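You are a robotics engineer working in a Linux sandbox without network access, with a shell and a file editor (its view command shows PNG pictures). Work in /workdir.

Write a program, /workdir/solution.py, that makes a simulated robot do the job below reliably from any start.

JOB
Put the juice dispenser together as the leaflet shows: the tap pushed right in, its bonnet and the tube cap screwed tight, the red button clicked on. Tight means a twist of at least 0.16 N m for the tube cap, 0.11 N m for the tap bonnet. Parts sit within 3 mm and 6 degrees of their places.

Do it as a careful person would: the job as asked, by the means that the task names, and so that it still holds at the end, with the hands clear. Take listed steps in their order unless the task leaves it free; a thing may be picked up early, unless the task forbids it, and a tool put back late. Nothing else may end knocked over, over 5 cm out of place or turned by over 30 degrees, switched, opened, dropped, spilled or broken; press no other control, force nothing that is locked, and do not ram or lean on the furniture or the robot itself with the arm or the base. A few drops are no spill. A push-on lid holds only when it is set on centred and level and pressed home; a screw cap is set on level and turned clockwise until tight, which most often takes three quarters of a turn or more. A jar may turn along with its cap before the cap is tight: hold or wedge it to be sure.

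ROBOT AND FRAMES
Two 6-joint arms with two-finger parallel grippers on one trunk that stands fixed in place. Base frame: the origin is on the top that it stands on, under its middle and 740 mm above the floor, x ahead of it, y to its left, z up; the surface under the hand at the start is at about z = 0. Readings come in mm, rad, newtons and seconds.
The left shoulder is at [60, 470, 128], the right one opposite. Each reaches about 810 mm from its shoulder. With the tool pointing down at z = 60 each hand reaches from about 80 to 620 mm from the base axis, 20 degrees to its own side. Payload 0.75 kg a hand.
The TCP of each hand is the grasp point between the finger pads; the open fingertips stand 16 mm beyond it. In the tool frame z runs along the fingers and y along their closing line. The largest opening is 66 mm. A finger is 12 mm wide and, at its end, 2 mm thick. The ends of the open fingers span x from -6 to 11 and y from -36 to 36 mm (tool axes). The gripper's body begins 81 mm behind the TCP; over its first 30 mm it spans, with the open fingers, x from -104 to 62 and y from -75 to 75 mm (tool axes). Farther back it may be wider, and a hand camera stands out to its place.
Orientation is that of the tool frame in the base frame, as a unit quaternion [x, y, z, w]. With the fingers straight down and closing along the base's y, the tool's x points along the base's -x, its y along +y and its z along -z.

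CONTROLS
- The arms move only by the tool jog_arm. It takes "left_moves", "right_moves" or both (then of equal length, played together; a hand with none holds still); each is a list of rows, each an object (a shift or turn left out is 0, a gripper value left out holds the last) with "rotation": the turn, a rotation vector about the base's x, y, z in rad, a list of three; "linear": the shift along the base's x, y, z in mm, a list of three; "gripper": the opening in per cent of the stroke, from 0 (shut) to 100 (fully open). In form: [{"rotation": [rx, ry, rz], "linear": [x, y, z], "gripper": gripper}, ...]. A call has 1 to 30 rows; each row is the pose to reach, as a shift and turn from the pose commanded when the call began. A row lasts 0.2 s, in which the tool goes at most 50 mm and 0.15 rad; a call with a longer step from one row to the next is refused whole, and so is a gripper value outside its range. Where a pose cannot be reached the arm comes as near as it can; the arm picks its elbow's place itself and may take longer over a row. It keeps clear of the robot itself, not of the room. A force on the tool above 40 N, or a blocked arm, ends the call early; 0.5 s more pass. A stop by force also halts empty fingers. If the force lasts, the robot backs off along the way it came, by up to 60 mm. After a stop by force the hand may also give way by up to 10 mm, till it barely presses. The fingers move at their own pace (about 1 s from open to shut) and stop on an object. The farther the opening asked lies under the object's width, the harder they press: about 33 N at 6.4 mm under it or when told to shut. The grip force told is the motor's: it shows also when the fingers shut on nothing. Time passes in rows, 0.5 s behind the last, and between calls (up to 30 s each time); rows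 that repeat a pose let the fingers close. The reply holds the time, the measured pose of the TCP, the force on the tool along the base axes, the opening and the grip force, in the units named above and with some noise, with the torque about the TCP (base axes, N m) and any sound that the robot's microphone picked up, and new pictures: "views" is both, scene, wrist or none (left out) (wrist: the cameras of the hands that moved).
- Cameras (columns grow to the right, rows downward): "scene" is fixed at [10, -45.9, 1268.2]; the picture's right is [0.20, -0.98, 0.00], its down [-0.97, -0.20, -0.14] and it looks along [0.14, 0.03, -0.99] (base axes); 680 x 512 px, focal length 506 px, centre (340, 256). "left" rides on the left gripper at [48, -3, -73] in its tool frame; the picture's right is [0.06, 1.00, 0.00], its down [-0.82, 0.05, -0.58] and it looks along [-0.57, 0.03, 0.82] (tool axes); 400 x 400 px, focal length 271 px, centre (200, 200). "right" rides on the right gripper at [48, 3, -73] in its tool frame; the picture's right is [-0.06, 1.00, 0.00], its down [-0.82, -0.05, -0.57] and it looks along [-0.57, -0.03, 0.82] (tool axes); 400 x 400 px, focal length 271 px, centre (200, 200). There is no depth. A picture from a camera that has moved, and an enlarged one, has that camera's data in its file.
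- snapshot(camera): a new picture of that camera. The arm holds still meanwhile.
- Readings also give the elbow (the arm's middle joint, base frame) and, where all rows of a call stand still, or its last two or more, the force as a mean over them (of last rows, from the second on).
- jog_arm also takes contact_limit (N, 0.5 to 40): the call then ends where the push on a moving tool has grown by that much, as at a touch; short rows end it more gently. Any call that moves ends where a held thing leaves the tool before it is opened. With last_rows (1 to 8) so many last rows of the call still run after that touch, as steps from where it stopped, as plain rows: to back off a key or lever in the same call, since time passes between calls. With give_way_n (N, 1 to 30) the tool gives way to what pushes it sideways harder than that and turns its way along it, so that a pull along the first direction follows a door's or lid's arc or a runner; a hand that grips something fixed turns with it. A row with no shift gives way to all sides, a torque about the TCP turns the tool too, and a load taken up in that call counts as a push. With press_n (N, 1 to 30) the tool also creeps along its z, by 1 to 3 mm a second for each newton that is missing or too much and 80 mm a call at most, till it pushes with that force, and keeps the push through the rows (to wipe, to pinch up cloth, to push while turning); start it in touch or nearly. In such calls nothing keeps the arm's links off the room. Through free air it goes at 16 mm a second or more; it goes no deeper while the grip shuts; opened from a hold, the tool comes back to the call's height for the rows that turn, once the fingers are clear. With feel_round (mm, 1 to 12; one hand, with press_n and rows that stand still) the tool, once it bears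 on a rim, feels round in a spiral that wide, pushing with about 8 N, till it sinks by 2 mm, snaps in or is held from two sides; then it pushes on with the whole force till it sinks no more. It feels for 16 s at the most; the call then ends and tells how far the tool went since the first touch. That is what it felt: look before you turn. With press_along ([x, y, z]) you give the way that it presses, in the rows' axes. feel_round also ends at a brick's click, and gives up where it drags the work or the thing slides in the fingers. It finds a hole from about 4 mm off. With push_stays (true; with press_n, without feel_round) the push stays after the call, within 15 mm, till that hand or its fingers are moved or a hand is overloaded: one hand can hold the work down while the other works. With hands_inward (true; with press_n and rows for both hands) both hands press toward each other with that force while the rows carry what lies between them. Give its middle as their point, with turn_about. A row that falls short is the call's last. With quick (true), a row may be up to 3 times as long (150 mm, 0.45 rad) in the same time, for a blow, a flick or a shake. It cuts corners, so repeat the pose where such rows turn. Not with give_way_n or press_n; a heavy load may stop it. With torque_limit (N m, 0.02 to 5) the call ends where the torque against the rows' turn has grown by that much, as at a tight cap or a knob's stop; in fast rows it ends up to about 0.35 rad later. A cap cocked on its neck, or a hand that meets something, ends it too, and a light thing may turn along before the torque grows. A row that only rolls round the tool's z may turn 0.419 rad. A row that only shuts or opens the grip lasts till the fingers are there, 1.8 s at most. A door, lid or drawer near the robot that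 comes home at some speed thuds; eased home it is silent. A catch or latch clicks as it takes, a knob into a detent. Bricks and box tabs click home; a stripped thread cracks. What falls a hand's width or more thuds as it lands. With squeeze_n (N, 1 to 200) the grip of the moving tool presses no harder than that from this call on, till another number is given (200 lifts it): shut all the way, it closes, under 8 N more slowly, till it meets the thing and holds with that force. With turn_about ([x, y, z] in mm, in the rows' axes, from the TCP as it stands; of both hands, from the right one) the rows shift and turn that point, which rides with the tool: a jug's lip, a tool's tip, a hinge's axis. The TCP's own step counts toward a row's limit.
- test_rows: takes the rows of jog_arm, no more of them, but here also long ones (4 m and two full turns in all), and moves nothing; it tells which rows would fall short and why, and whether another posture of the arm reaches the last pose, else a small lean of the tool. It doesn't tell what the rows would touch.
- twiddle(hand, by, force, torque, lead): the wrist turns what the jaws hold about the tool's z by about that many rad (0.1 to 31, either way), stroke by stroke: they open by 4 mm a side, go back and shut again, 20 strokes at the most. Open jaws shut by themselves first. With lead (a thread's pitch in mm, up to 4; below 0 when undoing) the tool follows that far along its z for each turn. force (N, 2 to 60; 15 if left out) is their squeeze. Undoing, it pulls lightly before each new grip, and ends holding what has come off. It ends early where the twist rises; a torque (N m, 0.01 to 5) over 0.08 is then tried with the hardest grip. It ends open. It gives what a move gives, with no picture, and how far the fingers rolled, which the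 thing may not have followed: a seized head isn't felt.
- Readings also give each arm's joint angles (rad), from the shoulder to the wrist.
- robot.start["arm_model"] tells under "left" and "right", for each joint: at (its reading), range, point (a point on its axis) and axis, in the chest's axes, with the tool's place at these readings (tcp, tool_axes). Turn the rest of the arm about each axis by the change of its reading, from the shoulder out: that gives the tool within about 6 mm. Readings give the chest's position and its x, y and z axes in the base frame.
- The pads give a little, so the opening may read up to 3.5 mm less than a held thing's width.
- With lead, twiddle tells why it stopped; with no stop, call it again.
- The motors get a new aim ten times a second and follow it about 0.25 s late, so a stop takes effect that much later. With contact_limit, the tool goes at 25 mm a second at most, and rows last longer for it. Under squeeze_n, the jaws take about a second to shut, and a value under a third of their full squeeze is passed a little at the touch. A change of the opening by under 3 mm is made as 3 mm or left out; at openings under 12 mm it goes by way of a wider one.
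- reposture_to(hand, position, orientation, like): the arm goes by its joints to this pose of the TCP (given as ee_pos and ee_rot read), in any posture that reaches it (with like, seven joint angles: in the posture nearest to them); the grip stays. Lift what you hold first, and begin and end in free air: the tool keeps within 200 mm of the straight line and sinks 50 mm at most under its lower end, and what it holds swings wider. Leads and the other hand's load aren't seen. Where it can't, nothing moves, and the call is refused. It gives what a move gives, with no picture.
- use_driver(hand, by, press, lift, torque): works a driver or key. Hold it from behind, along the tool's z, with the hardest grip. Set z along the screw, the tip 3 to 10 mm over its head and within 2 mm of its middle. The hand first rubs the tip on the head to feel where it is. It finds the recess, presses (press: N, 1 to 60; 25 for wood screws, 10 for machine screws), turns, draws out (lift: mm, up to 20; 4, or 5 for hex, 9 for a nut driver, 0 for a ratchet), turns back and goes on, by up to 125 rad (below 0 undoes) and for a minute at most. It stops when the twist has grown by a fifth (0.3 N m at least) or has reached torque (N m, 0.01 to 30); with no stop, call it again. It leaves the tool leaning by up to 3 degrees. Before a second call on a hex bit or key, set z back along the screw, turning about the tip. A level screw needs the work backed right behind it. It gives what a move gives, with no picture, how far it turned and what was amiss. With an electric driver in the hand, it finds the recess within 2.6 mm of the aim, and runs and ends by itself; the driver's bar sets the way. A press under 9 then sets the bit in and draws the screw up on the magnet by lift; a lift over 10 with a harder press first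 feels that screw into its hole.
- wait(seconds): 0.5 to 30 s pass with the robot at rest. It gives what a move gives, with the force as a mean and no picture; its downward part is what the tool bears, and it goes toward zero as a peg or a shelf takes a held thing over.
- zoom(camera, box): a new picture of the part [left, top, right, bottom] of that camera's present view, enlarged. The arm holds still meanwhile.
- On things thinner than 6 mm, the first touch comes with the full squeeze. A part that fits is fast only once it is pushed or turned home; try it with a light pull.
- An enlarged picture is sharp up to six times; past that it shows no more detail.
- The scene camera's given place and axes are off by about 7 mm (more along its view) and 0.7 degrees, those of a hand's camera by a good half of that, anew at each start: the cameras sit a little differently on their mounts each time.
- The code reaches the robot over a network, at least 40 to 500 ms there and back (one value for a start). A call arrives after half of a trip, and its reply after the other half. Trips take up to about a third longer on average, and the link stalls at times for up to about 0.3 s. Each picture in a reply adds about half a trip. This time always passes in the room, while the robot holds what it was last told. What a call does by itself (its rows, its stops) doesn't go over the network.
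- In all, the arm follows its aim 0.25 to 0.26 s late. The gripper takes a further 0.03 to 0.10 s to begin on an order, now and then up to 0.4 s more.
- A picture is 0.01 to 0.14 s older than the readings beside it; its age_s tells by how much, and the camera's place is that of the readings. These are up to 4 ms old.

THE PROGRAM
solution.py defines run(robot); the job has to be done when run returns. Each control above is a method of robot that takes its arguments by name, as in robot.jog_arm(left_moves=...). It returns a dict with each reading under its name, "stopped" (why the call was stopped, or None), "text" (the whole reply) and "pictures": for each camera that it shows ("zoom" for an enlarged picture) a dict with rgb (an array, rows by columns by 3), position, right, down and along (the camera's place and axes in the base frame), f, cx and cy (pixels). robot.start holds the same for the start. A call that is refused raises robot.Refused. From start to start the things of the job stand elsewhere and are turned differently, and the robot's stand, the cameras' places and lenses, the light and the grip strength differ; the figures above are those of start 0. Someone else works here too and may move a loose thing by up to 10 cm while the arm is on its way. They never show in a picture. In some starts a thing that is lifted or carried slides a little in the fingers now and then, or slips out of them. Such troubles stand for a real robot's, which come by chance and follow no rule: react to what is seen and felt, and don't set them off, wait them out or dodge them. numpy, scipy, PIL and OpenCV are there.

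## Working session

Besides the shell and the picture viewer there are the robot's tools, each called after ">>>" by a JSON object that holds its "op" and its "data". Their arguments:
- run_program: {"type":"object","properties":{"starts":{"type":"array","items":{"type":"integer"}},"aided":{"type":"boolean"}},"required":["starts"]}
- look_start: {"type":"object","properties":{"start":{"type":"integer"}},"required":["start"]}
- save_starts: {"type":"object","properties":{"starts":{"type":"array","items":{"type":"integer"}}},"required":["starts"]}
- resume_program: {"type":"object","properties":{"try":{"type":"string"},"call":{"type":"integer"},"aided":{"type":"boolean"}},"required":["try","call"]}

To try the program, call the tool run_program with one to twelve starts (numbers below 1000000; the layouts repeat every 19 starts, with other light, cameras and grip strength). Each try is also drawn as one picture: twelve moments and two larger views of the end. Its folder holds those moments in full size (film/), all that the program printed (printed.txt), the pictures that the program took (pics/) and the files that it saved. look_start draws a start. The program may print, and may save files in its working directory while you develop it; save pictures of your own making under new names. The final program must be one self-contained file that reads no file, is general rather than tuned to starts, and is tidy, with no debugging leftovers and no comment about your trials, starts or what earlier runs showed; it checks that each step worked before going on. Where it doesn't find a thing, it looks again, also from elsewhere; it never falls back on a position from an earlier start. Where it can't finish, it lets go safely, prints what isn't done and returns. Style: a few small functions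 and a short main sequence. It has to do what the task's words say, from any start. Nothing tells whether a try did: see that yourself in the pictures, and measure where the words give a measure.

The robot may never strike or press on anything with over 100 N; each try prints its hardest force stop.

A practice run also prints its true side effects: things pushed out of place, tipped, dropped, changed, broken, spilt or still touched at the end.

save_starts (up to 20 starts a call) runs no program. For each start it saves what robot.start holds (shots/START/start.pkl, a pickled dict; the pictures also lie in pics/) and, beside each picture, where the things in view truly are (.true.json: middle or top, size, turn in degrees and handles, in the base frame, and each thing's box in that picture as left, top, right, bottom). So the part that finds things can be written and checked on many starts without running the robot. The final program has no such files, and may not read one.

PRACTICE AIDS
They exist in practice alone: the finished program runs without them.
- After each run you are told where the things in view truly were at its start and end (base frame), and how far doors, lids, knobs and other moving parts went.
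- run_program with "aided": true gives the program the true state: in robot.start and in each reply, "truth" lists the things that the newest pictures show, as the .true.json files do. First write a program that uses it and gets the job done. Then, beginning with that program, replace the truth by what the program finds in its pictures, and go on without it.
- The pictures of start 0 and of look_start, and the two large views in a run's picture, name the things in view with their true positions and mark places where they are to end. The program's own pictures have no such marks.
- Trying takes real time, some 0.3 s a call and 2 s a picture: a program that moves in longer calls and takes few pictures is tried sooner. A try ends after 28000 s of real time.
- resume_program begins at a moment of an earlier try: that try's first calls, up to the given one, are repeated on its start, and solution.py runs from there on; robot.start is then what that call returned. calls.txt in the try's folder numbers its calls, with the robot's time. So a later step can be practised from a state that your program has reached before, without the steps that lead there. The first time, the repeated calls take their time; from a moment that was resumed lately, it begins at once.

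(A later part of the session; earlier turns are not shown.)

```bash
cd /workdir; cat src/d_robot.py
```

```text
# ---------------------------------------------------------------- the arms

FULL_GAP = 66.0
# Cross-sections of a finger: z, lowest x, highest x, inner and outer face beyond the half gap.
FINGER = np.array([(16, -3, 9, 0, 2), (8, -6, 12, 0.5, 5), (0, -8, 14, 1, 8), (-10, -12, 16, 2, 11), (-20, -15, 19, 2.5, 15),
                   (-30, -19, 23, 3, 20), (-40, -23, 27, 4, 25), (-52, -28, 35, 5, 28), (-62, -28, 33, 6, 28),
                   (-72, -20, 25, 6, 28)])
# Spheres (x, y, z, radius) that stand for the gripper's body and its cameras.
GRIPPER = np.array([(x, y, z, 10) for x in (-10, 14) for y in range(-68, 69, 17) for z in (-88, -98)]
                   + [(35, 0, -90, 8), (53, 0, -90, 17), (-50, 0, -128, 15), (-8, 0, -122, 36), (-8, 0, -160, 38), (0, 0, -200, 42)]
                   + [(x, y, z, 19) for x, z in ((-97, -119), (-80, -124)) for y in (-12, 12)], float)
COARSE = np.r_[0:8 * len(FINGER):7, -len(GRIPPER) - 14:0]
ARM_BASE = [Tube(113, -128, -44), Tube(50, -128, 50)]
PLAY = np.array([0.5] * 3 + [0.008] * 3)
# Half the dead band that friction leaves between each joint's command and its reading.
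DEAD_BAND = np.radians([0.1, 0.65, 0.55, 0.1, 0.2, 0.1])


def finger_corners(gap, side, grow=0.0):
    """Corners of one finger in the tool frame, four for each cross-section."""
    return np.array([[(x, side * (gap / 2 + y), z + grow) for x in (x0 - grow, x1 + grow) for y in (y0 - grow, y1 + grow)]
                     for z, x0, x1, y0, y1 in FINGER])


class Arm:
    """One arm. Its methods take true poses and make up for calibration errors and joint friction."""

    def __init__(self, cell, name, side):
        self.cell, self.name, self.side = cell, name, side
        self.held, self.grip = None, None
        self.read(cell.robot.start)
        self.command, self.sag = self.reading, np.zeros(6)
        self.lens = View(cell.robot.start['pictures'][name], self)

    def read(self, reply):
        self.reading = shift(*reply[self.name + '_ee_pos'])
        self.reading[:3, :3] = Rotation.from_quat(reply[self.name + '_ee_rot']).as_matrix()
        self.gap, self.force = reply[self.name + '_finger_gap'], np.array(reply[self.name + '_contact_force'])
        self.moment = np.array(reply[self.name + '_moment'])
        self.q = self.nearest(self.reading, np.delete(reply[self.name + '_joint angles'], 2))

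    def nearest(self, pose, q):
        """The joints for a pose, if they lie close to the given ones."""
        exact = joints_for(self.side, pose)
        return exact if np.abs(exact - q).max() < 0.5 else q

    @property
    def joints(self):
        return self.q + self.cell.survey.offsets(self.side)

    @property
    def pose(self):
        return chain(self.side, self.joints)[-1]

    @property
    def other(self):
        return next(arm for arm in self.cell.arms if arm is not self)

    def spheres(self, q, gap):
        """Centres and radii of spheres that fill the arm, for one posture or many."""
        frames = chain(self.side, q)
        fingers = np.concatenate([finger_corners(gap, side).reshape(-1, 3) for side in (-1, 1)])
        shoulder, elbow, wrist = (frames[j][..., None, :3, 3] for j in (1, 2, 4))
        share = np.linspace(0, 1, 7)[:, None]
        centres = [apply(frames[-1], np.r_[fingers, GRIPPER[:, :3]]),
                   elbow + share * (wrist - elbow), shoulder + share * (elbow - shoulder)]
        return np.concatenate(centres, -2), np.r_[np.zeros(len(fingers)), GRIPPER[:, 3], [38] * 7, [48] * 7]

    def room_beside(self, q, other_q):
        """The room between this arm and the other one, less the margin that the robot insists on."""
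        (own, radii), (others, sizes) = self.spheres(q, FULL_GAP), self.other.spheres(other_q, self.other.gap)
        gaps = norm(own[..., COARSE, None, :] - others[..., None, COARSE, :], axis=-1) - radii[COARSE, None] - sizes[COARSE]
        return gaps.min((-1, -2)) - 15

    def rows(self, poses):
        base = self.command
        return [{'linear': (pose[:3, 3] - base[:3, 3]).tolist(), 'rotation': to_vector(pose @ inv(base))[3:].tolist()}
                for pose in poses]

    def jog(self, poses, gap=None, **options):
        """Commands poses as the motors read them; tells why the motion stopped early, if it did."""
        poses = [step for a, b in zip([self.command, *poses], poses) for step in between(a, b, 45, 0.14)]
        for first in range(0, len(poses), 30):
            batch = poses[first:first + 30]
            rows = self.rows(batch)
            if gap is not None:
                rows[0]['gripper'] = float(np.clip(100 * gap / FULL_GAP, 0, 100))
            reply = self.cell.call('jog_arm', **{self.name + '_moves': rows}, **options)
            stopped = reply.get('stopped') or ('out of reach' if 'out of reach' in reply['text'] else None)
            self.command = batch[-1]
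            if stopped or 'press_n' in options or 'give_way_n' in options:
                self.command = chain(self.side, self.q + self.sag)[-1]
            if stopped:
                return stopped

    def follow(self, path, pace=35, free=True, **options):
        """Goes through postures, leading each joint by its dead band; free means that nothing is touched."""
        start = anchor = self.q
        lead, way, poses = self.nearest(self.command, start) - start, np.zeros(6), []
        for goal in np.array(path) - self.cell.survey.offsets(self.side):
            goal = np.where(np.abs(goal - anchor) > 0.0008, goal, anchor)
            way = np.where(goal != anchor, np.sign(goal - anchor), way)
            lead = np.where(way != 0, self.sag + way * DEAD_BAND, lead)
            probe = chain(self.side, np.linspace(anchor, goal, 9))[-1]
            length, angle = np.max([apart(a, b) for a, b in zip(probe, probe[1:])], axis=0) * 8
            count = int(max(length / pace, angle / min(0.1, pace / 150))) + 1
            poses += list(chain(self.side, np.linspace(anchor, goal, count + 1)[1:] + lead)[-1])
            anchor = goal
        stopped = self.jog(poses + poses[-1:], **options)
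        if free and not stopped:
            lag = self.nearest(self.command, self.q) - self.q
            moved = (way != 0) & (np.abs(self.q - start) > 0.002)
            self.sag = np.where(moved, lag - way * DEAD_BAND, np.clip(self.sag, lag - DEAD_BAND, lag + DEAD_BAND))
        return stopped

    def glide(self, goal, pace=12, **options):
        """Moves the tool on a straight line."""
        path = joints_for(self.side, np.array(between(self.pose, goal, pace, 0.08)))
        if np.isnan(path).any() or np.abs(np.diff(np.r_[[self.joints], path], axis=0)).max() > 1:
            raise Trouble(f'the {self.name} arm cannot go straight to its goal')
        return self.follow(path, 1.3 * pace, **options)

    def settle(self, goal, tolerance=(0.6, 0.6, 1.5)):
        """Creeps up to a pose in free air, till it is within the tolerances along the base's axes."""
        for attempt in range(12):
            error = np.r_[goal[:3, 3] - self.pose[:3, 3], to_vector(goal @ inv(self.pose))[3:]]
            if (np.abs(error) < np.r_[tolerance, [0.012] * 3] * (1 + attempt / 10)).all():
                break
            if self.jog([nudged(self.command, 0.65 * error)]):
                break

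    def push(self, goal, way, force, beyond=4.0, step=3.0, give=0.0):
        """Presses on along a direction till the force is met or the goal is passed; tells how far short it ended.

        The tool keeps to the line through the goal, or gives way sideways by so many mm a newton.
        """
        for _ in range(40):
            error = np.r_[goal[:3, 3] - self.pose[:3, 3], to_vector(goal @ inv(self.pose))[3:]]
            short, pressure = error[:3] @ way, -self.force @ way
            if pressure > force or short < -beyond:
                break
            error[:3] -= short * way
            error = 0.6 * (error - error.clip(-PLAY, PLAY))
            if give:
                error[:3] = give * (self.force + pressure * way)
            command = nudged(self.command, error + np.r_[step * way, 0, 0, 0])
            if self.jog([command, command]):
                break
        return (goal[:3, 3] - self.pose[:3, 3]) @ way

    def relax(self):
        """Takes the strain off the joints without moving."""
        self.jog(between(self.command, chain(self.side, self.q + self.sag)[-1], 6, 0.03))

    def set_gap(self, gap, **options):
        self.jog([self.command], gap, **options)


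# ---------------------------------------------------------------- the workplace

class Thing:
    def __init__(self, name):
        self.name, self.model, self.pose, self.place = name, MODELS[name], None, None


class Cell:
    """The robot, what it knows about the things, and ways to look and to move among them."""

    def __init__(self, robot):
        self.robot, self.survey = robot, Survey()
        self.things = {name: Thing(name) for name in MODELS}
        self.things['pole'].pose = np.eye(4)
        self.arms = self.left, self.right = Arm(self, 'left', 1), Arm(self, 'right', -1)
        self.random = np.random.default_rng(0)

    def call(self, control, **arguments):
        self.reply = getattr(self.robot, control)(**arguments)
        for arm in self.arms:
            if arm.name + '_ee_pos' in self.reply:
                arm.read(self.reply)
            if arm.held:
                arm.held.pose = arm.pose @ arm.grip
        return self.reply

    def expect(self, thing, pose, covariance):
        """Notes that a thing now rests about there."""
        thing.pose, thing.place = pose, self.survey.add_place(pose, covariance)

    def hand_view(self, arm, point=None, zoom=2):
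        """A new picture from the hand, enlarged about the point if one is given."""
        if point is None:
            view = View(self.call('snapshot', camera=arm.name)['pictures'][arm.name], arm)
        else:
            lens, half = arm.lens, arm.lens.size / 2 / zoom
            middle = np.clip(lens.pixels(apply(inv(arm.pose @ self.survey.mount(lens)), point)), half, lens.size - half)
            box = np.r_[middle - half, middle + half].astype(int).tolist()
            view = View(self.call('zoom', camera=arm.name, box=box)['pictures']['zoom'], arm)
        into = inv(self.survey.mount(view))
        for side in -1, 1:
            corners = apply(into, finger_corners(arm.gap, side, 1.2))
            for a, b in zip(corners[:8], corners[1:]):
                view.cover(np.r_[a, b])
        return view

    def known(self, but=()):
        return [thing for thing in self.things.values() if thing.pose is not None and thing not in but]

    def match(self, view, thing, guess, covariance):
        into = inv(self.survey.camera(view)[0])
        view.blockers = [(other.model, into @ other.pose) for other in self.known(but=[thing])]
        return best_fit(view, thing.model, guess, covariance)

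    def sight(self, view, thing, least=0.4):
        """Measures a resting thing in a view; tells whether it was there."""
        fit = self.match(view, thing, *self.survey.predict(view, thing.place))
        if fit.score < least * CLARITY.get(thing.name, 1) or fit.surprise > 6:
            return False
        self.survey.add(view, thing.place, fit)
        self.survey.solve()
        thing.pose = self.survey.camera(view)[0] @ fit.pose
        return True

    def sight_held(self, view, least=0.35):
        """Measures how the held thing sits in the fingers, where it may have slid down; tells whether it was there."""
        arm, mount = view.arm, self.survey.mount(view)
        carry = adjoint(inv(arm.grip))
        play = carry @ np.diag(np.square([2, 1, 2, 0.03, 0.05, 0.02])) @ carry.T
        down = -arm.pose[Z, :3] * (1, 0, 1)
        fits = [self.match(view, arm.held, inv(mount) @ shift(*slid * down) @ arm.grip, play) for slid in (0, 6, 12, 18)]
        fit = max(fits, key=lambda fit: fit.score - 0.03 * fits.index(fit))
        if fit.score < least * CLARITY.get(arm.held.name, 1):
            return False
        arm.grip = mount @ fit.pose
        arm.held.pose = arm.pose @ arm.grip
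        return True

    def clearance(self, arm, q, gap=None, but=(), load=None):
        """The least distance from the arm, and from a load (thing, grip), to everything else."""
        centres, radii = arm.spheres(q, arm.gap if gap is None else gap)
        room = np.min(centres[..., Z] - radii + 15 * (radii == 0), axis=-1)
        room = np.minimum(room, np.min((distance(ARM_BASE, shift(*SHOULDER[arm.side]), centres) - radii)[..., :-14], -1))
        if load:
            points = apply(load[1], surface_points(load[0].name))
            centres = np.concatenate([centres, apply(chain(arm.side, q)[-1], points)], -2)
            radii, but = np.r_[radii, np.zeros(len(points))], [*but, load[0]]
            room = np.minimum(room, np.min(centres[..., -len(points):, Z], axis=-1))
        for thing in self.known(but):
            near = norm(centres[..., :2] - thing.pose[:2, 3], axis=-1) - radii < EXTENT[thing.name] + 40
            if near.any():
                gaps = np.full(near.shape, 40.0)
                gaps[near] = distance(thing.model, thing.pose, centres[near]) - np.broadcast_to(radii, near.shape)[near]
                room = np.minimum(room, gaps.min(-1))
        return np.minimum(room, arm.room_beside(q, arm.other.joints))

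    def route(self, arm, goal, gap, margin):
        """The shortest chain of postures to the goal that keeps the margin, if a random roadmap holds one."""
        ends, load = np.array([arm.joints, goal]), arm.held and (arm.held, arm.grip)
        tips, rooms = chain(arm.side, ends)[-1][:, :3, 3], self.clearance(arm, ends, gap, load=load) - 2

        def clear(q):
            needed = rooms + 0.25 * norm(chain(arm.side, q)[-1][:, None, :3, 3] - tips, axis=2)
            return self.clearance(arm, q, gap, load=load) > np.minimum(needed.min(1), margin)

        def passable(a, b):
            return clear(np.linspace(a, b, int(np.abs(b - a).max() / 0.04) + 2)).all()

        if passable(*ends):
            return [goal]
        share, back, fold, scatter = self.random.uniform((-0.4, -0.1, -0.5, 0), (1.4, 1, 0.9, 0.8), (400, 4)).T
        nodes = ends[0] + share.clip(0, 1)[:, None] * (goal - ends[0]) + self.random.normal(size=(400, 6)) * scatter[:, None] ** 3
        nodes[:, [1, 2, 4]] += np.c_[-back, fold, back - fold] * np.sqrt(scatter)[:, None]
        nodes = nodes.clip(LOWEST, HIGHEST)
        nodes = np.r_[ends, nodes[clear(nodes)][:160]]
        costs, tested = norm((nodes[:, None] - nodes) * (1, 1, 1, 0.7, 0.7, 0.3), axis=2) ** 1.3 + 0.1, set()
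        for _ in range(400):
            before, way = dijkstra(costs, indices=1, return_predecessors=True)[1], [0]
            while way[-1] != 1 and before[0] >= 0:
                way.append(before[way[-1]])
            for a, b in set(zip(way, way[1:])) - tested:
                if not passable(nodes[a], nodes[b]):
                    costs[a, b] = costs[b, a] = np.inf
                    break
                tested.add((a, b))
            else:
                return list(nodes[way[1:]])

    def travel(self, arm, goal, gap=None):
        """Takes the arm to a posture, or to a pose, through free air."""
        q = goal if goal.ndim == 1 else joints_for(arm.side, goal)
        if slack(q) < -0.1:
            raise Trouble(f'the {arm.name} arm cannot reach its goal')
        path = next(filter(None, (self.route(arm, q, max(arm.gap, gap or 0), margin) for margin in (22, 16, 10))), None)
        if not path:
            raise Trouble(f'the {arm.name} arm finds no free way')
        stopped = arm.follow(path, 25 if arm.held else 35, gap=gap)
        if stopped:
            raise Trouble(f'the {arm.name} arm was stopped: {stopped}')


def surface_points(name):
    """Points that outline a thing's solid shapes."""
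    return np.vstack([apply(s.place, s.edges(np.array([1e3, 0, 0]), 12)[0]) for s in MODELS[name] if s.solid and s.drawn]
                     or [MODELS[name][1].edges(None, 12)[0]])


EXTENT = {name: norm(surface_points(name)[:, :2], axis=1).max() for name in MODELS}
```

```bash
cd /workdir; cat src/e_handling.py; cat dev/ex.py; cat dev/dbg.py; cat dev/build.py
```

```text
# ---------------------------------------------------------------- looking with a hand

HAND_CAMERA = np.array([48, 0, -73.0])
FREE_SIGHT = np.array([-np.sin(0.36), 0, np.cos(0.36)])


def viewpoints(cell, arm, point, distances, room, count=400):
    """Free postures in which the hand's camera sees the point ahead of the fingers."""
    rnd = cell.random
    poses = turn(Z, rnd.uniform(-PI, PI, count)) @ turn(Y, rnd.uniform(0, 0.8, count)) @ turn(Z, rnd.uniform(-PI, PI, count))
    poses = poses @ turn(Y, PI)
    poses[:, :3, 3] = point - np.einsum('nij,nj->ni', poses[:, :3, :3],
                                        HAND_CAMERA + rnd.uniform(*distances, (count, 1)) * FREE_SIGHT)
    q = joints_for(arm.side, poses[(poses[:, 2, :3] @ FREE_SIGHT) < -0.7])
    q = q[(slack(q) > 0.05) & (np.abs(q[:, 3]) < 1.3)]
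    return q[cell.clearance(arm, q, FULL_GAP) > room] if len(q) else q


def sight_all(cell, view, first):
    """Measures one thing, and then the others that show well."""
    if not cell.sight(view, first):
        return False
    into = inv(cell.survey.camera(view)[0])
    for thing in cell.known(but=[first]):
        if thing.name in ('stand', 'block', 'grid', 'holder', 'cap', 'tank') and thing.place is not None:
            if view.shows(apply(into @ thing.pose, surface_points(thing.name))).mean() > 0.7:
                cell.sight(view, thing, 0.5)
    return True


def calibrate(cell, arm):
    """Looks at the stand from very different postures."""
    stand = cell.things['stand']
    choices = viewpoints(cell, arm, apply(stand.pose, np.array([0, -20, 100])), (260, 380), 39, 1500)
    weights, chosen = np.array([2, 2, 2, 1.5, 1.5, 0.8]), [choices[norm(choices - arm.joints, axis=1).argmin()]]
    for _ in range(5):
        chosen.append(choices[norm((choices[:, None] - chosen) * weights, axis=2).min(1).argmax()])
    seen = 0
    while chosen:
        cell.travel(arm, chosen.pop(int(norm(np.array(chosen) - arm.joints, axis=1).argmin())), FULL_GAP)
        seen += sight_all(cell, cell.hand_view(arm), stand)
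    if seen < 3:
        raise Trouble(f'the {arm.name} hand does not see the stand')


# ---------------------------------------------------------------- grasps

def from_above(z, tilts, x=2.0):
    """Tool poses that close along y on a point at this height, leaning by the given angles."""
    return np.array([shift(z=z) @ turn(Y, PI + tilt) @ shift(-x, 0, -10) for tilt in tilts])


TILTS = np.radians([0, 8, -8, 16, -16, 24, -24, 32, -32, 40, -40])
HALVES, ROUND = circle(2), circle(36)
# For each part: its width in the fingers, its grasps, and the turns that leave it the same.
GRASPS = {
    'pan': (56, np.concatenate([shift(x) @ from_above(12.5, TILTS) for x in (0, 20, -20, 32, -32)]), HALVES),
    'grid': (46, np.concatenate([shift(x) @ from_above(20.5, TILTS) for x in (0, 20, -20, 30, -30)]), HALVES),
    'block': (56, np.concatenate([shift(x) @ from_above(15, TILTS) for x in (0, 5, -5)]), HALVES),
    'tank': (3, np.concatenate([turn(Z, a) @ shift(y=r) @ from_above(102, TILTS) for a in circle(24) for r in (-63.5, 63.5)]), [0]),
    'tap': (55, np.array([shift(z=-4.5) @ turn(Z, tilt) @ turn(Y, PI / 2) @ turn(Z, a) @ shift(-2.5, 0, -9)
                          for tilt in TILTS for a in (PI / 2, -PI / 2)]), [0]),
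    'plunger': (7, from_above(43, TILTS), ROUND),
    'bonnet': (32.6, from_above(9, TILTS, 0), ROUND),
    'button': (22, from_above(9, TILTS), ROUND),
    'tube': (40, from_above(104, TILTS), ROUND),
    'cap': (48.6, from_above(9, TILTS, 0), ROUND),
    'lid': (25.4, from_above(39.5, TILTS), ROUND),
}


def opening(thing):
    return min(FULL_GAP, GRASPS[thing.name][0] + 22)


def effort(cell, arm, poses, offsets, gap, but):
    """How awkward it is to be at each pose and at these offsets from it; infinite where it cannot be."""
    ways = np.stack([poses] + [offset @ poses for offset in offsets], 1)
    q = joints_for(arm.side, ways)
    free = slack(q).min(1)
    free[np.abs(q[:, 1:] - q[:, :1]).max((1, 2)) > 1] = -1
    cost, ok = np.full(len(poses), np.inf), free > 0
    if ok.any():
        room = cell.clearance(arm, q[ok], gap, but).min(1)
        cost[ok] = (np.where(room > 0, 0.08 * np.maximum(15 - room, 0), np.inf)
                    + 4 * np.maximum(0.35 - free[ok], 0) + 0.1 * np.abs(q[ok, 0, 5]))
    return cost


def best_turn(cell, arm, thing, pose, grasps, offsets, gap):
    """For each grasp the least effort with the thing at this pose, and the tool pose that gives it."""
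    poses = (pose @ turn(Z, GRASPS[thing.name][2]))[None] @ grasps[:, None]
    cost = effort(cell, arm, poses.reshape(-1, 4, 4), offsets, gap, [thing]).reshape(poses.shape[:2])
    return cost.min(1), poses[np.arange(len(grasps)), cost.argmin(1)]


def plan_grasp(cell, arm, thing, goal, away):
    """The effort and the grasp with which the arm best takes the thing from where it is to the goal."""
    width, grasps, _ = GRASPS[thing.name]
    fetch, poses = best_turn(cell, arm, thing, thing.pose, grasps, [shift(z=30), shift(z=60)], opening(thing))
    bring, _ = best_turn(cell, arm, thing, goal, grasps, [shift(*away / 2), shift(*away)], width + 4)
    lean, slant = (np.arccos((-poses[:, Z, :3] @ way).clip(-1, 1)) for way in ((0, 0, 1), FREE_SIGHT))
    cost = fetch + bring + 2 * lean + slant + 0.01 * np.abs(grasps[:, X, 3])
    return cost.min(), inv(thing.pose) @ poses[cost.argmin()]


def pick(cell, arm, thing, grasp):
    """Closes in on the thing by sight, grips it and lifts it; tells whether it is in the hand."""
    cell.travel(arm, shift(z=60) @ thing.pose @ grasp, opening(thing))
    for height in 25, 0:
        if not cell.sight(cell.hand_view(arm), thing):
            return False
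        arm.glide(shift(z=height + 5) @ thing.pose @ grasp)
        arm.settle(shift(z=height) @ thing.pose @ grasp, (1.5, 1.5, 3) if height else (0.8, 0.8, 1.0))
    before = arm.pose
    arm.set_gap(0)
    arm.held, arm.grip, thing.place = thing, inv(before) @ thing.pose, None
    arm.glide(shift(z=40) @ arm.pose)
    return cell.sight_held(cell.hand_view(arm))
from dbg import *
def hover(c,arm,thing,goal,target,away,steps,spin=None):
    tool=lambda d: shift(*away*d)@goal()@inv(arm.grip)
    c.travel(arm,tool(steps[0]))
    for d in steps[1:]:
        v=c.hand_view(arm); c.sight_held(v); c.sight(v,target)
        if d!=steps[-1] or 1: arm.glide(tool(d+3),pace=8)
        arm.settle(tool(d),(.6,.6,1.5) if d==steps[-1] else (1.2,1.2,3)); state(arm,'hover',tool(d))
    return tool
def seen(c,arm,thing,goal,target):
    v=c.hand_view(arm); c.sight(v,target)
    c.sight_held(v) if arm.held else c.sight(v,thing)
    log('in place',vec(inv(goal())@thing.pose))
def release(c,arm,thing,gap,back):
    arm.set_gap(gap); arm.held=None; state(arm,'open')
    c.expect(thing,thing.pose,spread(2,1,.02,.02)); arm.glide(shift(*back)@arm.pose)
def fetch(c,arm,thing,goal0,away):
    t=time.time(); cost,g=plan_grasp(c,arm,thing,goal0(),away); log(thing.name,'cost',cost,vec(g),time.time()-t)
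    cost,poses=best_turn(c,arm,thing,goal0(),g[None],[shift(*away/2),shift(*away)],GRASPS[thing.name][0]+4)
    spin=inv(goal0())@poses[0]@inv(g)
    log(pick(c,arm,thing,g)); state(arm,'picked'); log('grip',vec(arm.grip@g))
    return lambda: goal0()@spin
UP=np.array([0,0,1.])
def side(c,arm,point,direction,dist=(120,150),room=25):
    rnd=c.random; n=4000
    P=turn(Z,rnd.uniform(-PI,PI,n))@turn(Y,rnd.uniform(0.9,1.7,n))@turn(Z,rnd.uniform(-PI,PI,n))@turn(Y,PI)
    P[:,:3,3]=point-np.einsum('nij,nj->ni',P[:,:3,:3],HAND_CAMERA+rnd.uniform(*dist,(n,1))*FREE_SIGHT)
    q=joints_for(arm.side,P); ok=slack(q)>.1; q,P=q[ok],P[ok]; ok=c.clearance(arm,q,66)>room; q,P=q[ok],P[ok]
    c.travel(arm,q[((P[:,:3,:3]@FREE_SIGHT)@direction).argmax()],66)
def zoomed(c,arm,point,tag,half=50):
    v=c.hand_view(arm); u=v.pixels(apply(inv(c.survey.camera(v)[0]),point)); u=np.clip(u,half,400-half)
    p=c.call('zoom',camera=arm.name,box=[int(u[0]-half),int(u[1]-half),int(u[0]+half),int(u[1]+half)])['pictures']['zoom']
    log('zoom',p['rgb'].shape,p['f']); dump(((p['rgb']/255.)**.55*255).astype(np.uint8),tag)
def brace(c,arm,force=6,busy=None):
    tank=c.things['tank']
    G=np.array([turn(Z,a)@shift(0,63.5,120)@turn(Z,b)@turn(X,PI/2+.36)@turn(Z,roll)@shift(x,0,8) for a in np.radians([45,-45,55,-55]) for b in np.radians(range(-50,51,10)) for roll,x in((PI/2,11.3),(-PI/2,-15.7))])
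    P=tank.pose@G; cost=effort(c,arm,shift(z=14)@P,[shift(z=25)],0,[])+np.tile(np.repeat(np.abs(np.radians(range(-50,51,10))),2),4)*.5
    ok=np.isfinite(cost); room=np.min([arm.room_beside(joints_for(arm.side,P[ok]),q) for q in busy],0)
    cost[ok]+=np.where(room>0,.05*np.maximum(40-room,0),np.inf); log('room',room[cost[ok].argmin()],ok.sum())
    g=G[cost.argmin()]; log('brace',cost.min(),cost.argmin(),vec(g)); assert np.isfinite(cost.min())
    c.travel(arm,shift(z=35)@tank.pose@g,0); arm.glide(shift(z=14)@tank.pose@g); arm.settle(shift(z=12)@tank.pose@g,(2,2,2))
    arm.glide(shift(z=6)@tank.pose@g,pace=3); state(arm,'near',tank.pose@g); f0=arm.force[2]
    log('short',arm.push(tank.pose@g,-UP,force+f0,10,2)); state(arm,'braced',tank.pose@g); log('lag',arm.command[:3,3]-arm.pose[:3,3]); return g
def over_stem(c,arm,spin,contact,seat):
    """contact, seat: heights of the held thing's foot below the stem's top"""
    T=c.things; tap,pl=T['tap'],T['plunger']; thing=arm.held
    def tool(d,b=0,e=(0,0)):
        top=apply(pl.pose,np.array([0,0,50.2])); return shift(*top)@turn(Z,heading(tap.pose))@shift(z=d)@spin@inv(arm.grip)@shift(e[0]-b,e[1])
    c.travel(arm,tool(25,30))
    for e in((0,0),(.8,0),(-.8,0),(0,0),(1.4,0),(-1.4,0)):
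        for d,b in((25,30),(9,21)):
            arm.glide(tool(d,b)); v=c.hand_view(arm,tap.pose[:3,3]+(0,0,45),2.2); c.sight_held(v); state(arm.other,'brace'); assert c.sight(v,tap)
            c.expect(pl,tap.pose@shift(z=-6.3),spread(1.,.7,.04,.01)); c.sight(v,pl); log('tap',vec(inv(T['stand'].pose)@tap.pose),'pl',vec(inv(tap.pose)@pl.pose))
        arm.glide(tool(8,0,e),pace=6); arm.settle(tool(6,0,e),(1,1,2)); arm.glide(tool(contact+4,0,e),pace=5)
        arm.settle(tool(contact+3,0,e),(.35,.35,1)); state(arm,'hover',tool(contact+3,0,e)); truth(c,thing.name,'plunger')
        arm.glide(tool(seat,0,e),pace=3,free=False); state(arm,'down',tool(seat,0,e)); truth(c,thing.name,'plunger','tap')
        if arm.pose[2,3]-tool(seat)[2,3]<3.5: return tool
        arm.glide(tool(12,0,e),pace=5)
import sys,pickle,time,os; sys.path.insert(0,'/workdir/dev')
import numpy as np, cv2, sol
from sol import *
np.set_printoptions(precision=1,suppress=True,linewidth=200)
NAMES={'dispenser stand':'stand','drip pan':'pan','drip grid':'grid','cooling block':'block','juice tank':'tank','tap body':'tap','valve plunger':'plunger','ice tube':'tube','tank lid':'lid','tap bonnet':'bonnet','tap button':'button','tube cap':'cap','tap holder':'holder','leaflet':'leaflet'}
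class S: keep=True; calls=0; n=0; truth={}; log=None; t0=time.time(); cell=None
def log(*a):
    if S.log is None: S.log=open('log.txt','a')
    print(*a,file=S.log,flush=True)
def tpose(t):
    n=NAMES[t['name']]; M=shift(*t['centre'])@turn(Z,np.radians(t['yaw']))
    if n=='tap': return M@(turn(Z,-PI/2)@turn(Y,PI/2) if t['tilt']>45 else np.eye(4))@shift(0,-22,4.3)
    M[2,3]=t['foot_top_z'][0] if t['tilt']<1 else t['centre'][2]-t['size'][2]/2
    return M@shift(y={'stand':44.3,'tank':11.3}.get(n,0))
def note(reply):
    for t in reply.get('truth') or []:
        if t['name'] in NAMES: S.truth[NAMES[t['name']]]=t
def vec(M):
    v=to_vector(M); return np.r_[v[:3],np.degrees(v[3:])]
def overlay(view,model,pose,text='',scale=1.5):
    im=cv2.resize(((view.rgb/255.)**.7*255).astype(np.uint8),None,fx=scale,fy=scale,interpolation=cv2.INTER_CUBIC)
    own,pts,uv,n,_=view.project(model,pose,5)
    for u,v in (uv+.5)*scale-.5: cv2.circle(im,(int(round(u*8)),int(round(v*8))),7,(0,255,0),-1,cv2.LINE_AA,3)
    cv2.putText(im,text,(3,16),0,.55,(255,0,255),1,cv2.LINE_AA); return im
def dump(im,name=''):
    os.makedirs('fit',exist_ok=True); cv2.imwrite('fit/%03d_%s.jpg'%(S.n,name),im[...,::-1],[1,88]); S.n+=1
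def wrap(cls,name,after):
    f=getattr(cls,name)
    def g(*a,**k):
        r=f(*a,**k); after(r,*a,**k); return r
    setattr(cls,name,g)
def on_call(r,cell,control,**k):
    S.calls+=1; note(r); S.cell=cell
    extra=' / '.join(l for l in r['text'].split('\n') if l.strip() and not l.startswith(('left_','right_','chest','time_s','truth','pictures')) and 'joints allow a turn' not in l)
    if control not in('snapshot','zoom') and (r.get('stopped') or control!='jog_arm' or set(k)&{'press_n','give_way_n'} or extra):
        log('  #%d t=%.0f'%(S.calls,r.get('time_s',0)),control,{a:b for a,b in k.items() if 'moves' not in a},'STOP:',r.get('stopped'),'|',extra[:500])
wrap(Cell,'call',on_call)
def on_match(fit,cell,view,thing,guess,cov):
    W=cell.survey.camera(view)[0]@fit.pose; e=''
    if thing.name in S.truth and view.arm: e='vs truth %s'%vec(inv(tpose(S.truth[thing.name]))@W)
    log('  fit %d %s %s score %.2f n %d surprise %.1f moved'%(S.n,view.arm.name if view.arm else 'scene',thing.name,fit.score,fit.count,getattr(fit,'surprise',-1)),vec(inv(guess)@fit.pose),e)
    os.makedirs('fit',exist_ok=True); pickle.dump(dict(name=thing.name,rgb=view.rgb,f=view.f,centre=view.centre,mask=view.mask.astype(bool),blockers=[(next(n for n in MODELS if MODELS[n] is m),p) for m,p in view.blockers],guess=guess,cov=cov,pose=fit.pose,camera=cell.survey.camera(view)[0],truth=S.truth.get(thing.name),held=bool(view.arm and view.arm.held is thing)),open('fit/p%03d_%s.pkl'%(S.n,thing.name),'wb')) if S.keep else 0
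    dump(overlay(view,thing.model,fit.pose,'%d %s %.2f'%(S.n,thing.name,fit.score),1.5 if view.arm else 1),thing.name)
wrap(Cell,'match',on_match)
def state(arm,tag='',goal=None):
    log(tag,arm.name,'at',arm.pose[:3,3],'' if goal is None else 'err %s'%np.r_[arm.pose[:3,3]-goal[:3,3],vec(arm.pose@inv(goal))[3:]],'F',arm.force,'M',arm.moment.tolist(),'gap',arm.gap)
def truth(cell,*names):
    cell.call('snapshot',camera='scene')
    for n in names:
        t=S.truth[n]; log('  TRUTH',n,t['centre'],'yaw',t['yaw'],'tilt',t['tilt'],t['foot_top_z'],'in stand',vec(inv(tpose(S.truth['stand']))@tpose(t)))
def shot(cell,cam,point=None,size=120,tag='shot'):
    p=cell.call('snapshot',camera=cam)['pictures'][cam] if cam!='scene' or point is None else cell.robot.start['pictures'].get('scene') or cell.scene0
    if point is not None:
        v=View(p); X_=apply(inv(v.mount),np.array(point,float)); u=v.pixels(X_); W,H=v.size; hh=min(H/2,max(H/12,size/2*v.f/X_[2])); hw=hh*W/H
        u=np.clip(u,(hw,hh),(W-hw,H-hh)); p=cell.call('zoom',camera=cam,box=[int(x) for x in(u[0]-hw,u[1]-hh,u[0]+hw,u[1]+hh)])['pictures']['zoom']
    im=((p['rgb']/255.)**.7*255).astype(np.uint8); im=cv2.resize(im,None,fx=1.5,fy=1.5,interpolation=cv2.INTER_CUBIC) if cam!='scene' else im
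    cv2.putText(im,'%d %s'%(S.n,tag),(3,16),0,.55,(255,0,255),1,cv2.LINE_AA); dump(im,tag)
def checkpoint(cell,name):
    robot,cell.robot=cell.robot,None
    sv=cell.survey; keep=[]
    for v,_,_ in sv.sightings: keep.append((v,dict(v.__dict__))); 
    for v,_ in keep: v.rgb=v.image=v.maps=v.mask=None; v.blockers=[]
    reply,cell.reply=cell.reply,None
    pickle.dump((cell,S.calls,S.truth),open(name+'.pkl','wb')); cell.robot=robot; cell.reply=reply
    for v,d in keep[::-1]: v.__dict__.update(d)
    log('CHECKPOINT',name,'call',S.calls); print('checkpoint',name,S.calls)
def restore(robot,path):
    cell,S.calls,S.truth=pickle.load(open('/workdir/runs/'+path+'.pkl','rb')); cell.robot=robot; cell.reply=robot.start; S.cell=cell
    for t in cell.things.values(): t.model=MODELS[t.name]
    for a in cell.arms:
        if not hasattr(a,'lens'): a.lens=next(v for v,_,_ in cell.survey.sightings if v.arm is a)
    return cell
def from_truth(cell,start):
    import json
    cell.scene0=cell.robot.start['pictures']['scene']
    for s in('scene','left','right'):
        for t in json.load(open(f'/workdir/shots/{start%19}/pics/000_{s}.true.json'))['things']:
            if t['name'] in NAMES: S.truth[NAMES[t['name']]]=t
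    note(cell.robot.start); rng=np.random.default_rng(1)
    for n,t in S.truth.items():
        M=shift(*rng.normal(0,3,2))@tpose(t); c=adjoint(inv(M)@shift(*M[:3,3]))
        cell.expect(cell.things[n],M,c@spread(8,0.3,0.003,0.06)@c.T)

def timed(cls,name):
    f=getattr(cls,name)
    def g(*a,**k):
        t=time.time(); r=f(*a,**k)
        if time.time()-t>1.0: log('  slow',name,'%.1fs'%(time.time()-t),len(r) if isinstance(r,list) else None)
        return r
    setattr(cls,name,g)
timed(Cell,'route')
import glob
open('/workdir/dev/sol.py','w').write(''.join(open(f).read() for f in sorted(glob.glob('/workdir/src/*.py'))))
```

```bash
cd /workdir; cat solution.py; echo ------; cat dev/t9.py; echo -----; cat dev/t11.py; echo ------; cat dev/lay.py; echo -----; cat dev/scenes.py; cd dev; python3 lay.py 2>&1 | head -60
```

```text
import sys; sys.path.insert(0,'/workdir/dev')
from dbg import *
import dbg
from lay import layout
REST=np.array([0,-.2,.9,0,1.9,0])
def run(robot):
    S.keep=False; c=Cell(robot); T=c.things; D=layout(int(os.getcwd().split('start')[-1])%19)
    for arm in c.arms: arm.follow([np.r_[arm.joints[0],REST[1:]],REST])
    scene=View(c.call('snapshot',camera='scene')['pictures']['scene']); views=[]
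    for arm in c.arms:
        for q1,far in((.2,1),(.8,1),(1.35,1),(1.35,0),(.8,0),(.2,0)):
            r=arm.follow([np.array([q1,-.2,.9,0,2.05,0] if far else [q1,-.45,1.49,0,2.08,0])]); views.append(c.hand_view(arm))
            if r: print(r)
        arm.follow([REST])
    for n in('stand','leaflet'):
        M=shift(15,-15)@tpose(D[n]); c.expect(T[n],M,spread(25,.3,.003,.06))
    T['tank'].pose=tpose(D['tank']); T['tube'].pose=tpose(D['tube'])
    for v in views:
        if v.shows(apply(c.survey.predict(v,T['stand'].place)[0],surface_points('stand'))).mean()>.5: log(c.sight(v,T['stand']))
    n=len(c.survey.sightings)
    for arm in c.arms: calibrate(c,arm); c.travel(arm,REST)
    c.robot=c.reply=None
    for v in [scene]+views+[s[0] for s in c.survey.sightings]: v.maps=None
    pickle.dump((c,scene,views,n),open('survey.pkl','wb'))
------
import sys
from scenes import *
def search(view,cam,ov,name,known):
    allowed=np.ones(ov.ground.shape[:2],bool); g=np.pad(ov.ground,((0,0),(0,0),(0,1)),constant_values=5)
    into=inv(cam); view.blockers=[(MODELS[n],into@p) for n,p in known.items()]
    allowed=view.shows(apply(into,g.reshape(-1,3))).reshape(allowed.shape) if name not in('tube',) else allowed
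    out=[]
    for pose in ov.candidates(name,allowed):
        c=adjoint(inv(LYING.get(name,np.eye(4)))); cov=c@spread(3,3,.015,.06)@c.T
        fit=Fit(view,MODELS[name],into@pose,cov,5); W=cam@fit.pose; out.append((fit.score,ov.tint(name,W),W,fit.count))
    return out
R={}
for s in range(int(sys.argv[1]),19,2):
    p,D,d=load(s)
    if len(sys.argv)>2: p=pickle.load(open(f'/workdir/shots/{s}/start.pkl','rb'))['pictures']['scene']
    v=View(p); t=time.time(); ov=Overhead(v,v.mount); known={}; line=[]
    for n in LOOKS:
        C=search(v,v.mount,ov,n,known); T=tpose(D[n]); m=[a*(.3+b) for a,b,_,_ in C]; k=int(np.argmax(m)); known[n]=C[k][2]
        good=[norm(c[2][:2,3]-T[:2,3])<45 for c in C]; sym={1:1e-9,24:PI}.get(len(LOOKS[n][0]),2*PI)
        dy=(to_vector(C[k][2]@inv(T))[5]+sym/2)%sym-sym/2
        R.setdefault(n,[]).append((s,good[k] and abs(dy)<.2,round(C[k][0],2),round(float(C[k][1]),2),round(float(max([x for x,g in zip(m,good) if not g] or [0])),2),round(float(m[k]),2),k))
    print(s,round(time.time()-t,1),end='; ')
print()
for n,r in R.items(): print(n,'bad',[x for x in r if not x[1]],'| min score %.2f tint %.2f merit %.2f; best false %.2f; rank %d'%(*[min(x[i] for x in r if x[1]) for i in(2,3,5)],max(x[4] for x in r),max(x[6] for x in r)))
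-----
import sys,glob
from dbg import *
from lay import layout
for s in (38,40,42,47,50,53,54,55):
    c,scene,views,n=pickle.load(open(f'/workdir/runs/065_start{s}/survey.pkl','rb')); D=layout(s%19)
    print(s,n,len(c.survey.sightings),[round(f.score,2) for _,_,f in c.survey.sightings],'stand err',vec(inv(tpose(D['stand']))@c.survey.places[0]))
    print('   ',np.degrees(c.survey.offsets(1)),np.degrees(c.survey.offsets(-1)))
    if s==int(sys.argv[1]):
        ims=[]
        for v in views:
            im=v.rgb.copy(); into=inv(c.survey.camera(v)[0]); v.blockers=[]
            for n in D:
                for u in v.project(MODELS[n],into@tpose(D[n]))[2].astype(int): im[u[1],u[0]]=(0,255,0)
            ims.append(im)
        cv2.imwrite('/workdir/pics/a.png',np.vstack([np.hstack(ims[i:i+4]) for i in(0,4,8)])[...,::-1])
------
import json
from dbg import *
def layout(s):
    D={}
    for c in('scene','left','right'):
        for t in json.load(open(f'/workdir/shots/{s}/pics/000_{c}.true.json'))['things']:
            if t['name'] in NAMES: D[NAMES[t['name']]]=t
    for n,k,c,yaw in(('leaflet',0,(629,-338,133),-91),('leaflet',4,(629,-280,133),-90),('tap button',2,(250,-328,8),0),('valve plunger',9,(180,-340,35),0)):
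        if k==s: D[NAMES[n]]=dict(name=n,centre=list(c),yaw=yaw,tilt=0,foot_top_z=[10 if k==9 else 0,0],size=[0,0,0])
    return D
if __name__=='__main__':
    N='stand pan grid block tank tap holder plunger bonnet button tube cap lid leaflet'.split()
    print('  ',*['%-13s'%n for n in N])
    for s in range(19):
        D=layout(s); print('%2d'%s,*[('%d,%d'%tuple(tpose(D[n])[:2,3])+(',%d'%D[n]['yaw'] if n in('stand','tank','tap','holder') else '')).ljust(13) if n in D else '-'.ljust(13) for n in N])
    print(layout(0)['tap'],layout(0)['holder'],layout(0)['plunger'],layout(0)['leaflet'])
    print([ (s,layout(s)['tap']['tilt'],layout(s)['tap']['foot_top_z']) for s in range(19) if 'tap' in layout(s)])
-----
import glob
from dbg import *
from lay import layout
def load(s):
    d=pickle.load(open(glob.glob('/workdir/runs/06[34]_start%d/scene.pkl'%(s+19))[0],'rb')); t=d['tiles']
    p=dict(t[0]); p['rgb']=np.vstack([np.hstack([t[0]['rgb'],t[1]['rgb']]),np.hstack([t[2]['rgb'],t[3]['rgb']])])
    D=layout(s); D.update({NAMES[t['name']]:t for t in d['truth'] if t['name'] in NAMES})
    return p,D,d
if __name__=='__main__':
    p,D,d=load(0); print([(t['rgb'].shape,t['f'],t['cx'],t['cy']) for t in d['tiles']],d['full']['f'],d['full']['cx'])
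    ims=[]
    for s in (2,7,14,15,9,4):
        p,D,d=load(s); ims.append(cv2.resize(p['rgb'],(680,512),interpolation=cv2.INTER_AREA))
    cv2.imwrite('/workdir/pics/a.png',np.vstack([np.hstack(ims[:3]),np.hstack(ims[3:])])[...,::-1])
    cv2.imwrite('/workdir/pics/b.png',load(15)[0]['rgb'][...,::-1])
   stand         pan           grid          block         tank          tap           holder        plunger       bonnet        button        tube          cap           lid           leaflet      
 0 298,-8,88     176,210       243,354       270,510       430,201,-122  268,-364,2    194,-242,-72  185,-282      121,9         350,-421      451,-146      308,-145      442,-293      629,-338     
 1 408,-25,-77   178,-92       167,119       127,285       368,290,95    181,-393,89   270,-305,-90  249,-340      278,-176      98,-336       410,-194      340,-190      418,-360      624,-321     
 2 328,41,95     213,259       426,453       275,420       417,260,43    68,-273,-84   202,-152,-94  179,-186      309,-100      250,-328      469,-140      397,-89       392,-323      619,-216     
 3 294,3,96      345,457       269,258       218,457       508,229,47    89,-76,-109   265,-213,-85  247,-249      170,-170      154,-333      440,-158      387,-258      396,-374      629,-250     
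 4 412,0,-88     385,202       227,157       277,345       592,246,60    192,-26,-152  234,-232,-77  221,-271      331,-133      165,-341      456,-172      338,-248      398,-418      629,-280     
 5 428,2,-87     146,101       179,314       450,429       404,250,47    289,-421,-134 284,-252,-79  270,-291      211,-121      86,-204       423,-146      327,-131      433,-276      619,-336     
 6 418,5,-79     200,200       447,391       233,351       524,207,139   301,-154,-162 213,-262,-91  192,-297      198,-127      173,-385      429,-166      354,-155      370,-319      627,-265     
 7 240,-20,87    302,157       153,356       79,166        372,335,-54   35,-174,56    227,-314,-93  205,-348      167,-177      244,-478      483,-41       359,-176      368,-323      575,-320     
 8 431,-3,-92    230,147       375,187       256,479       523,210,177   34,-244,-13   272,-309,-86  253,-345      81,-106       184,-347      440,-130      260,-176      420,-281      627,-261     
 9 339,-61,-89   46,238        105,54        336,100       490,183,16    174,-176,-42  205,-308,-98  180,-340      67,-216       63,-315       378,-204      303,-183      362,-339      579,-330     
10 386,-34,-85   171,253       520,298       277,350       498,144,103   83,-230,126   233,-331,-94  210,-364      158,-68       337,-523      423,-222      301,-215      367,-341      570,-353     
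11 394,6,-95     162,106       251,210       137,323       392,271,-11   169,-375,-37  282,-263,-93  259,-297      183,-110      136,-247      450,-119      296,-127      380,-451      601,-291     
12 300,94,88     250,311       282,479       142,191       437,304,2     437,-162,154  206,-208,-117 171,-230      110,40        362,-451      426,-77       188,-55       374,-317      578,-213     
13 333,-16,93    176,165       301,243       233,411       495,167,-108  153,-135,-22  285,-267,-90  264,-302      203,22        97,-296       428,-131      271,-153      432,-259      628,-300     
14 313,-39,-85   344,381       107,125       223,166       402,195,43    89,-177,151   223,-323,-92  201,-357      249,-226      331,-503      409,-200      341,-228      351,-351      568,-354     
15 350,50,-90    266,395       411,517       4,175         483,229,-109  146,-94,170   225,-245,-89  204,-280      118,-8        12,-243       349,-135      220,-87       353,-270      550,-274     
16 258,-27,-103  481,12        195,154       174,347       380,324,-27   349,-502,29   167,-317,-112 135,-342      168,-184      185,-425      467,-103      336,-194      360,-320      565,-388     
17 554,63,-88    200,231       155,16        251,441       413,270,141   292,66,-90    238,-242,-96  214,-275      176,-137      95,-332       442,-169      332,-40       368,-388      629,-280     
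18 421,5,-73     177,-2        309,251       166,259       449,349,61    224,-446,-28  270,-255,-90  249,-290      81,-177       174,-338      430,-182      358,-209      412,-371      629,-280     
{'name': 'tap body', 'centre': [290.0, -359.0, 12.0], 'size': [25.0, 68.0, 56.0], 'yaw': 2.0, 'tilt': 90, 'foot_top_z': [-1.0, 25.0]} {'name': 'tap holder', 'centre': [194.0, -242.0, 14.0], 'size': [110.0, 80.0, 29.0], 'yaw': -72.0, 'tilt': 0, 'foot_top_z': [0.0, 29.0], 'box': [0, 0, 82, 35]} {'name': 'valve plunger', 'centre': [185.0, -282.0, 35.0], 'size': [12.0, 12.0, 50.0], 'yaw': -72.0, 'tilt': 0, 'foot_top_z': [10.0, 60.0]} {'name': 'leaflet', 'centre': [629, -338, 133], 'yaw': -91, 'tilt': 0, 'foot_top_z': [0, 0], 'size': [0, 0, 0]}
[(0, 90, [-1.0, 25.0]), (1, 90, [-1.0, 25.0]), (2, 90, [-1.0, 25.0]), (3, 90, [-1.0, 25.0]), (4, 90, [-1.0, 25.0]), (5, 90, [-1.0, 25.0]), (6, 90, [-1.0, 25.0]), (7, 90, [-1.0, 25.0]), (8, 90, [-1.0, 25.0]), (9, 90, [-1.0, 25.0]), (10, 90, [-1.0, 25.0]), (11, 90, [-1.0, 25.0]), (12, 90, [-1.0, 25.0]), (13, 90, [-1.0, 25.0]), (14, 90, [-1.0, 25.0]), (15, 90, [-1.0, 25.0]), (16, 90, [-1.0, 25.0]), (17, 90, [-1.0, 25.0]), (18, 90, [-1.0, 25.0])]
```

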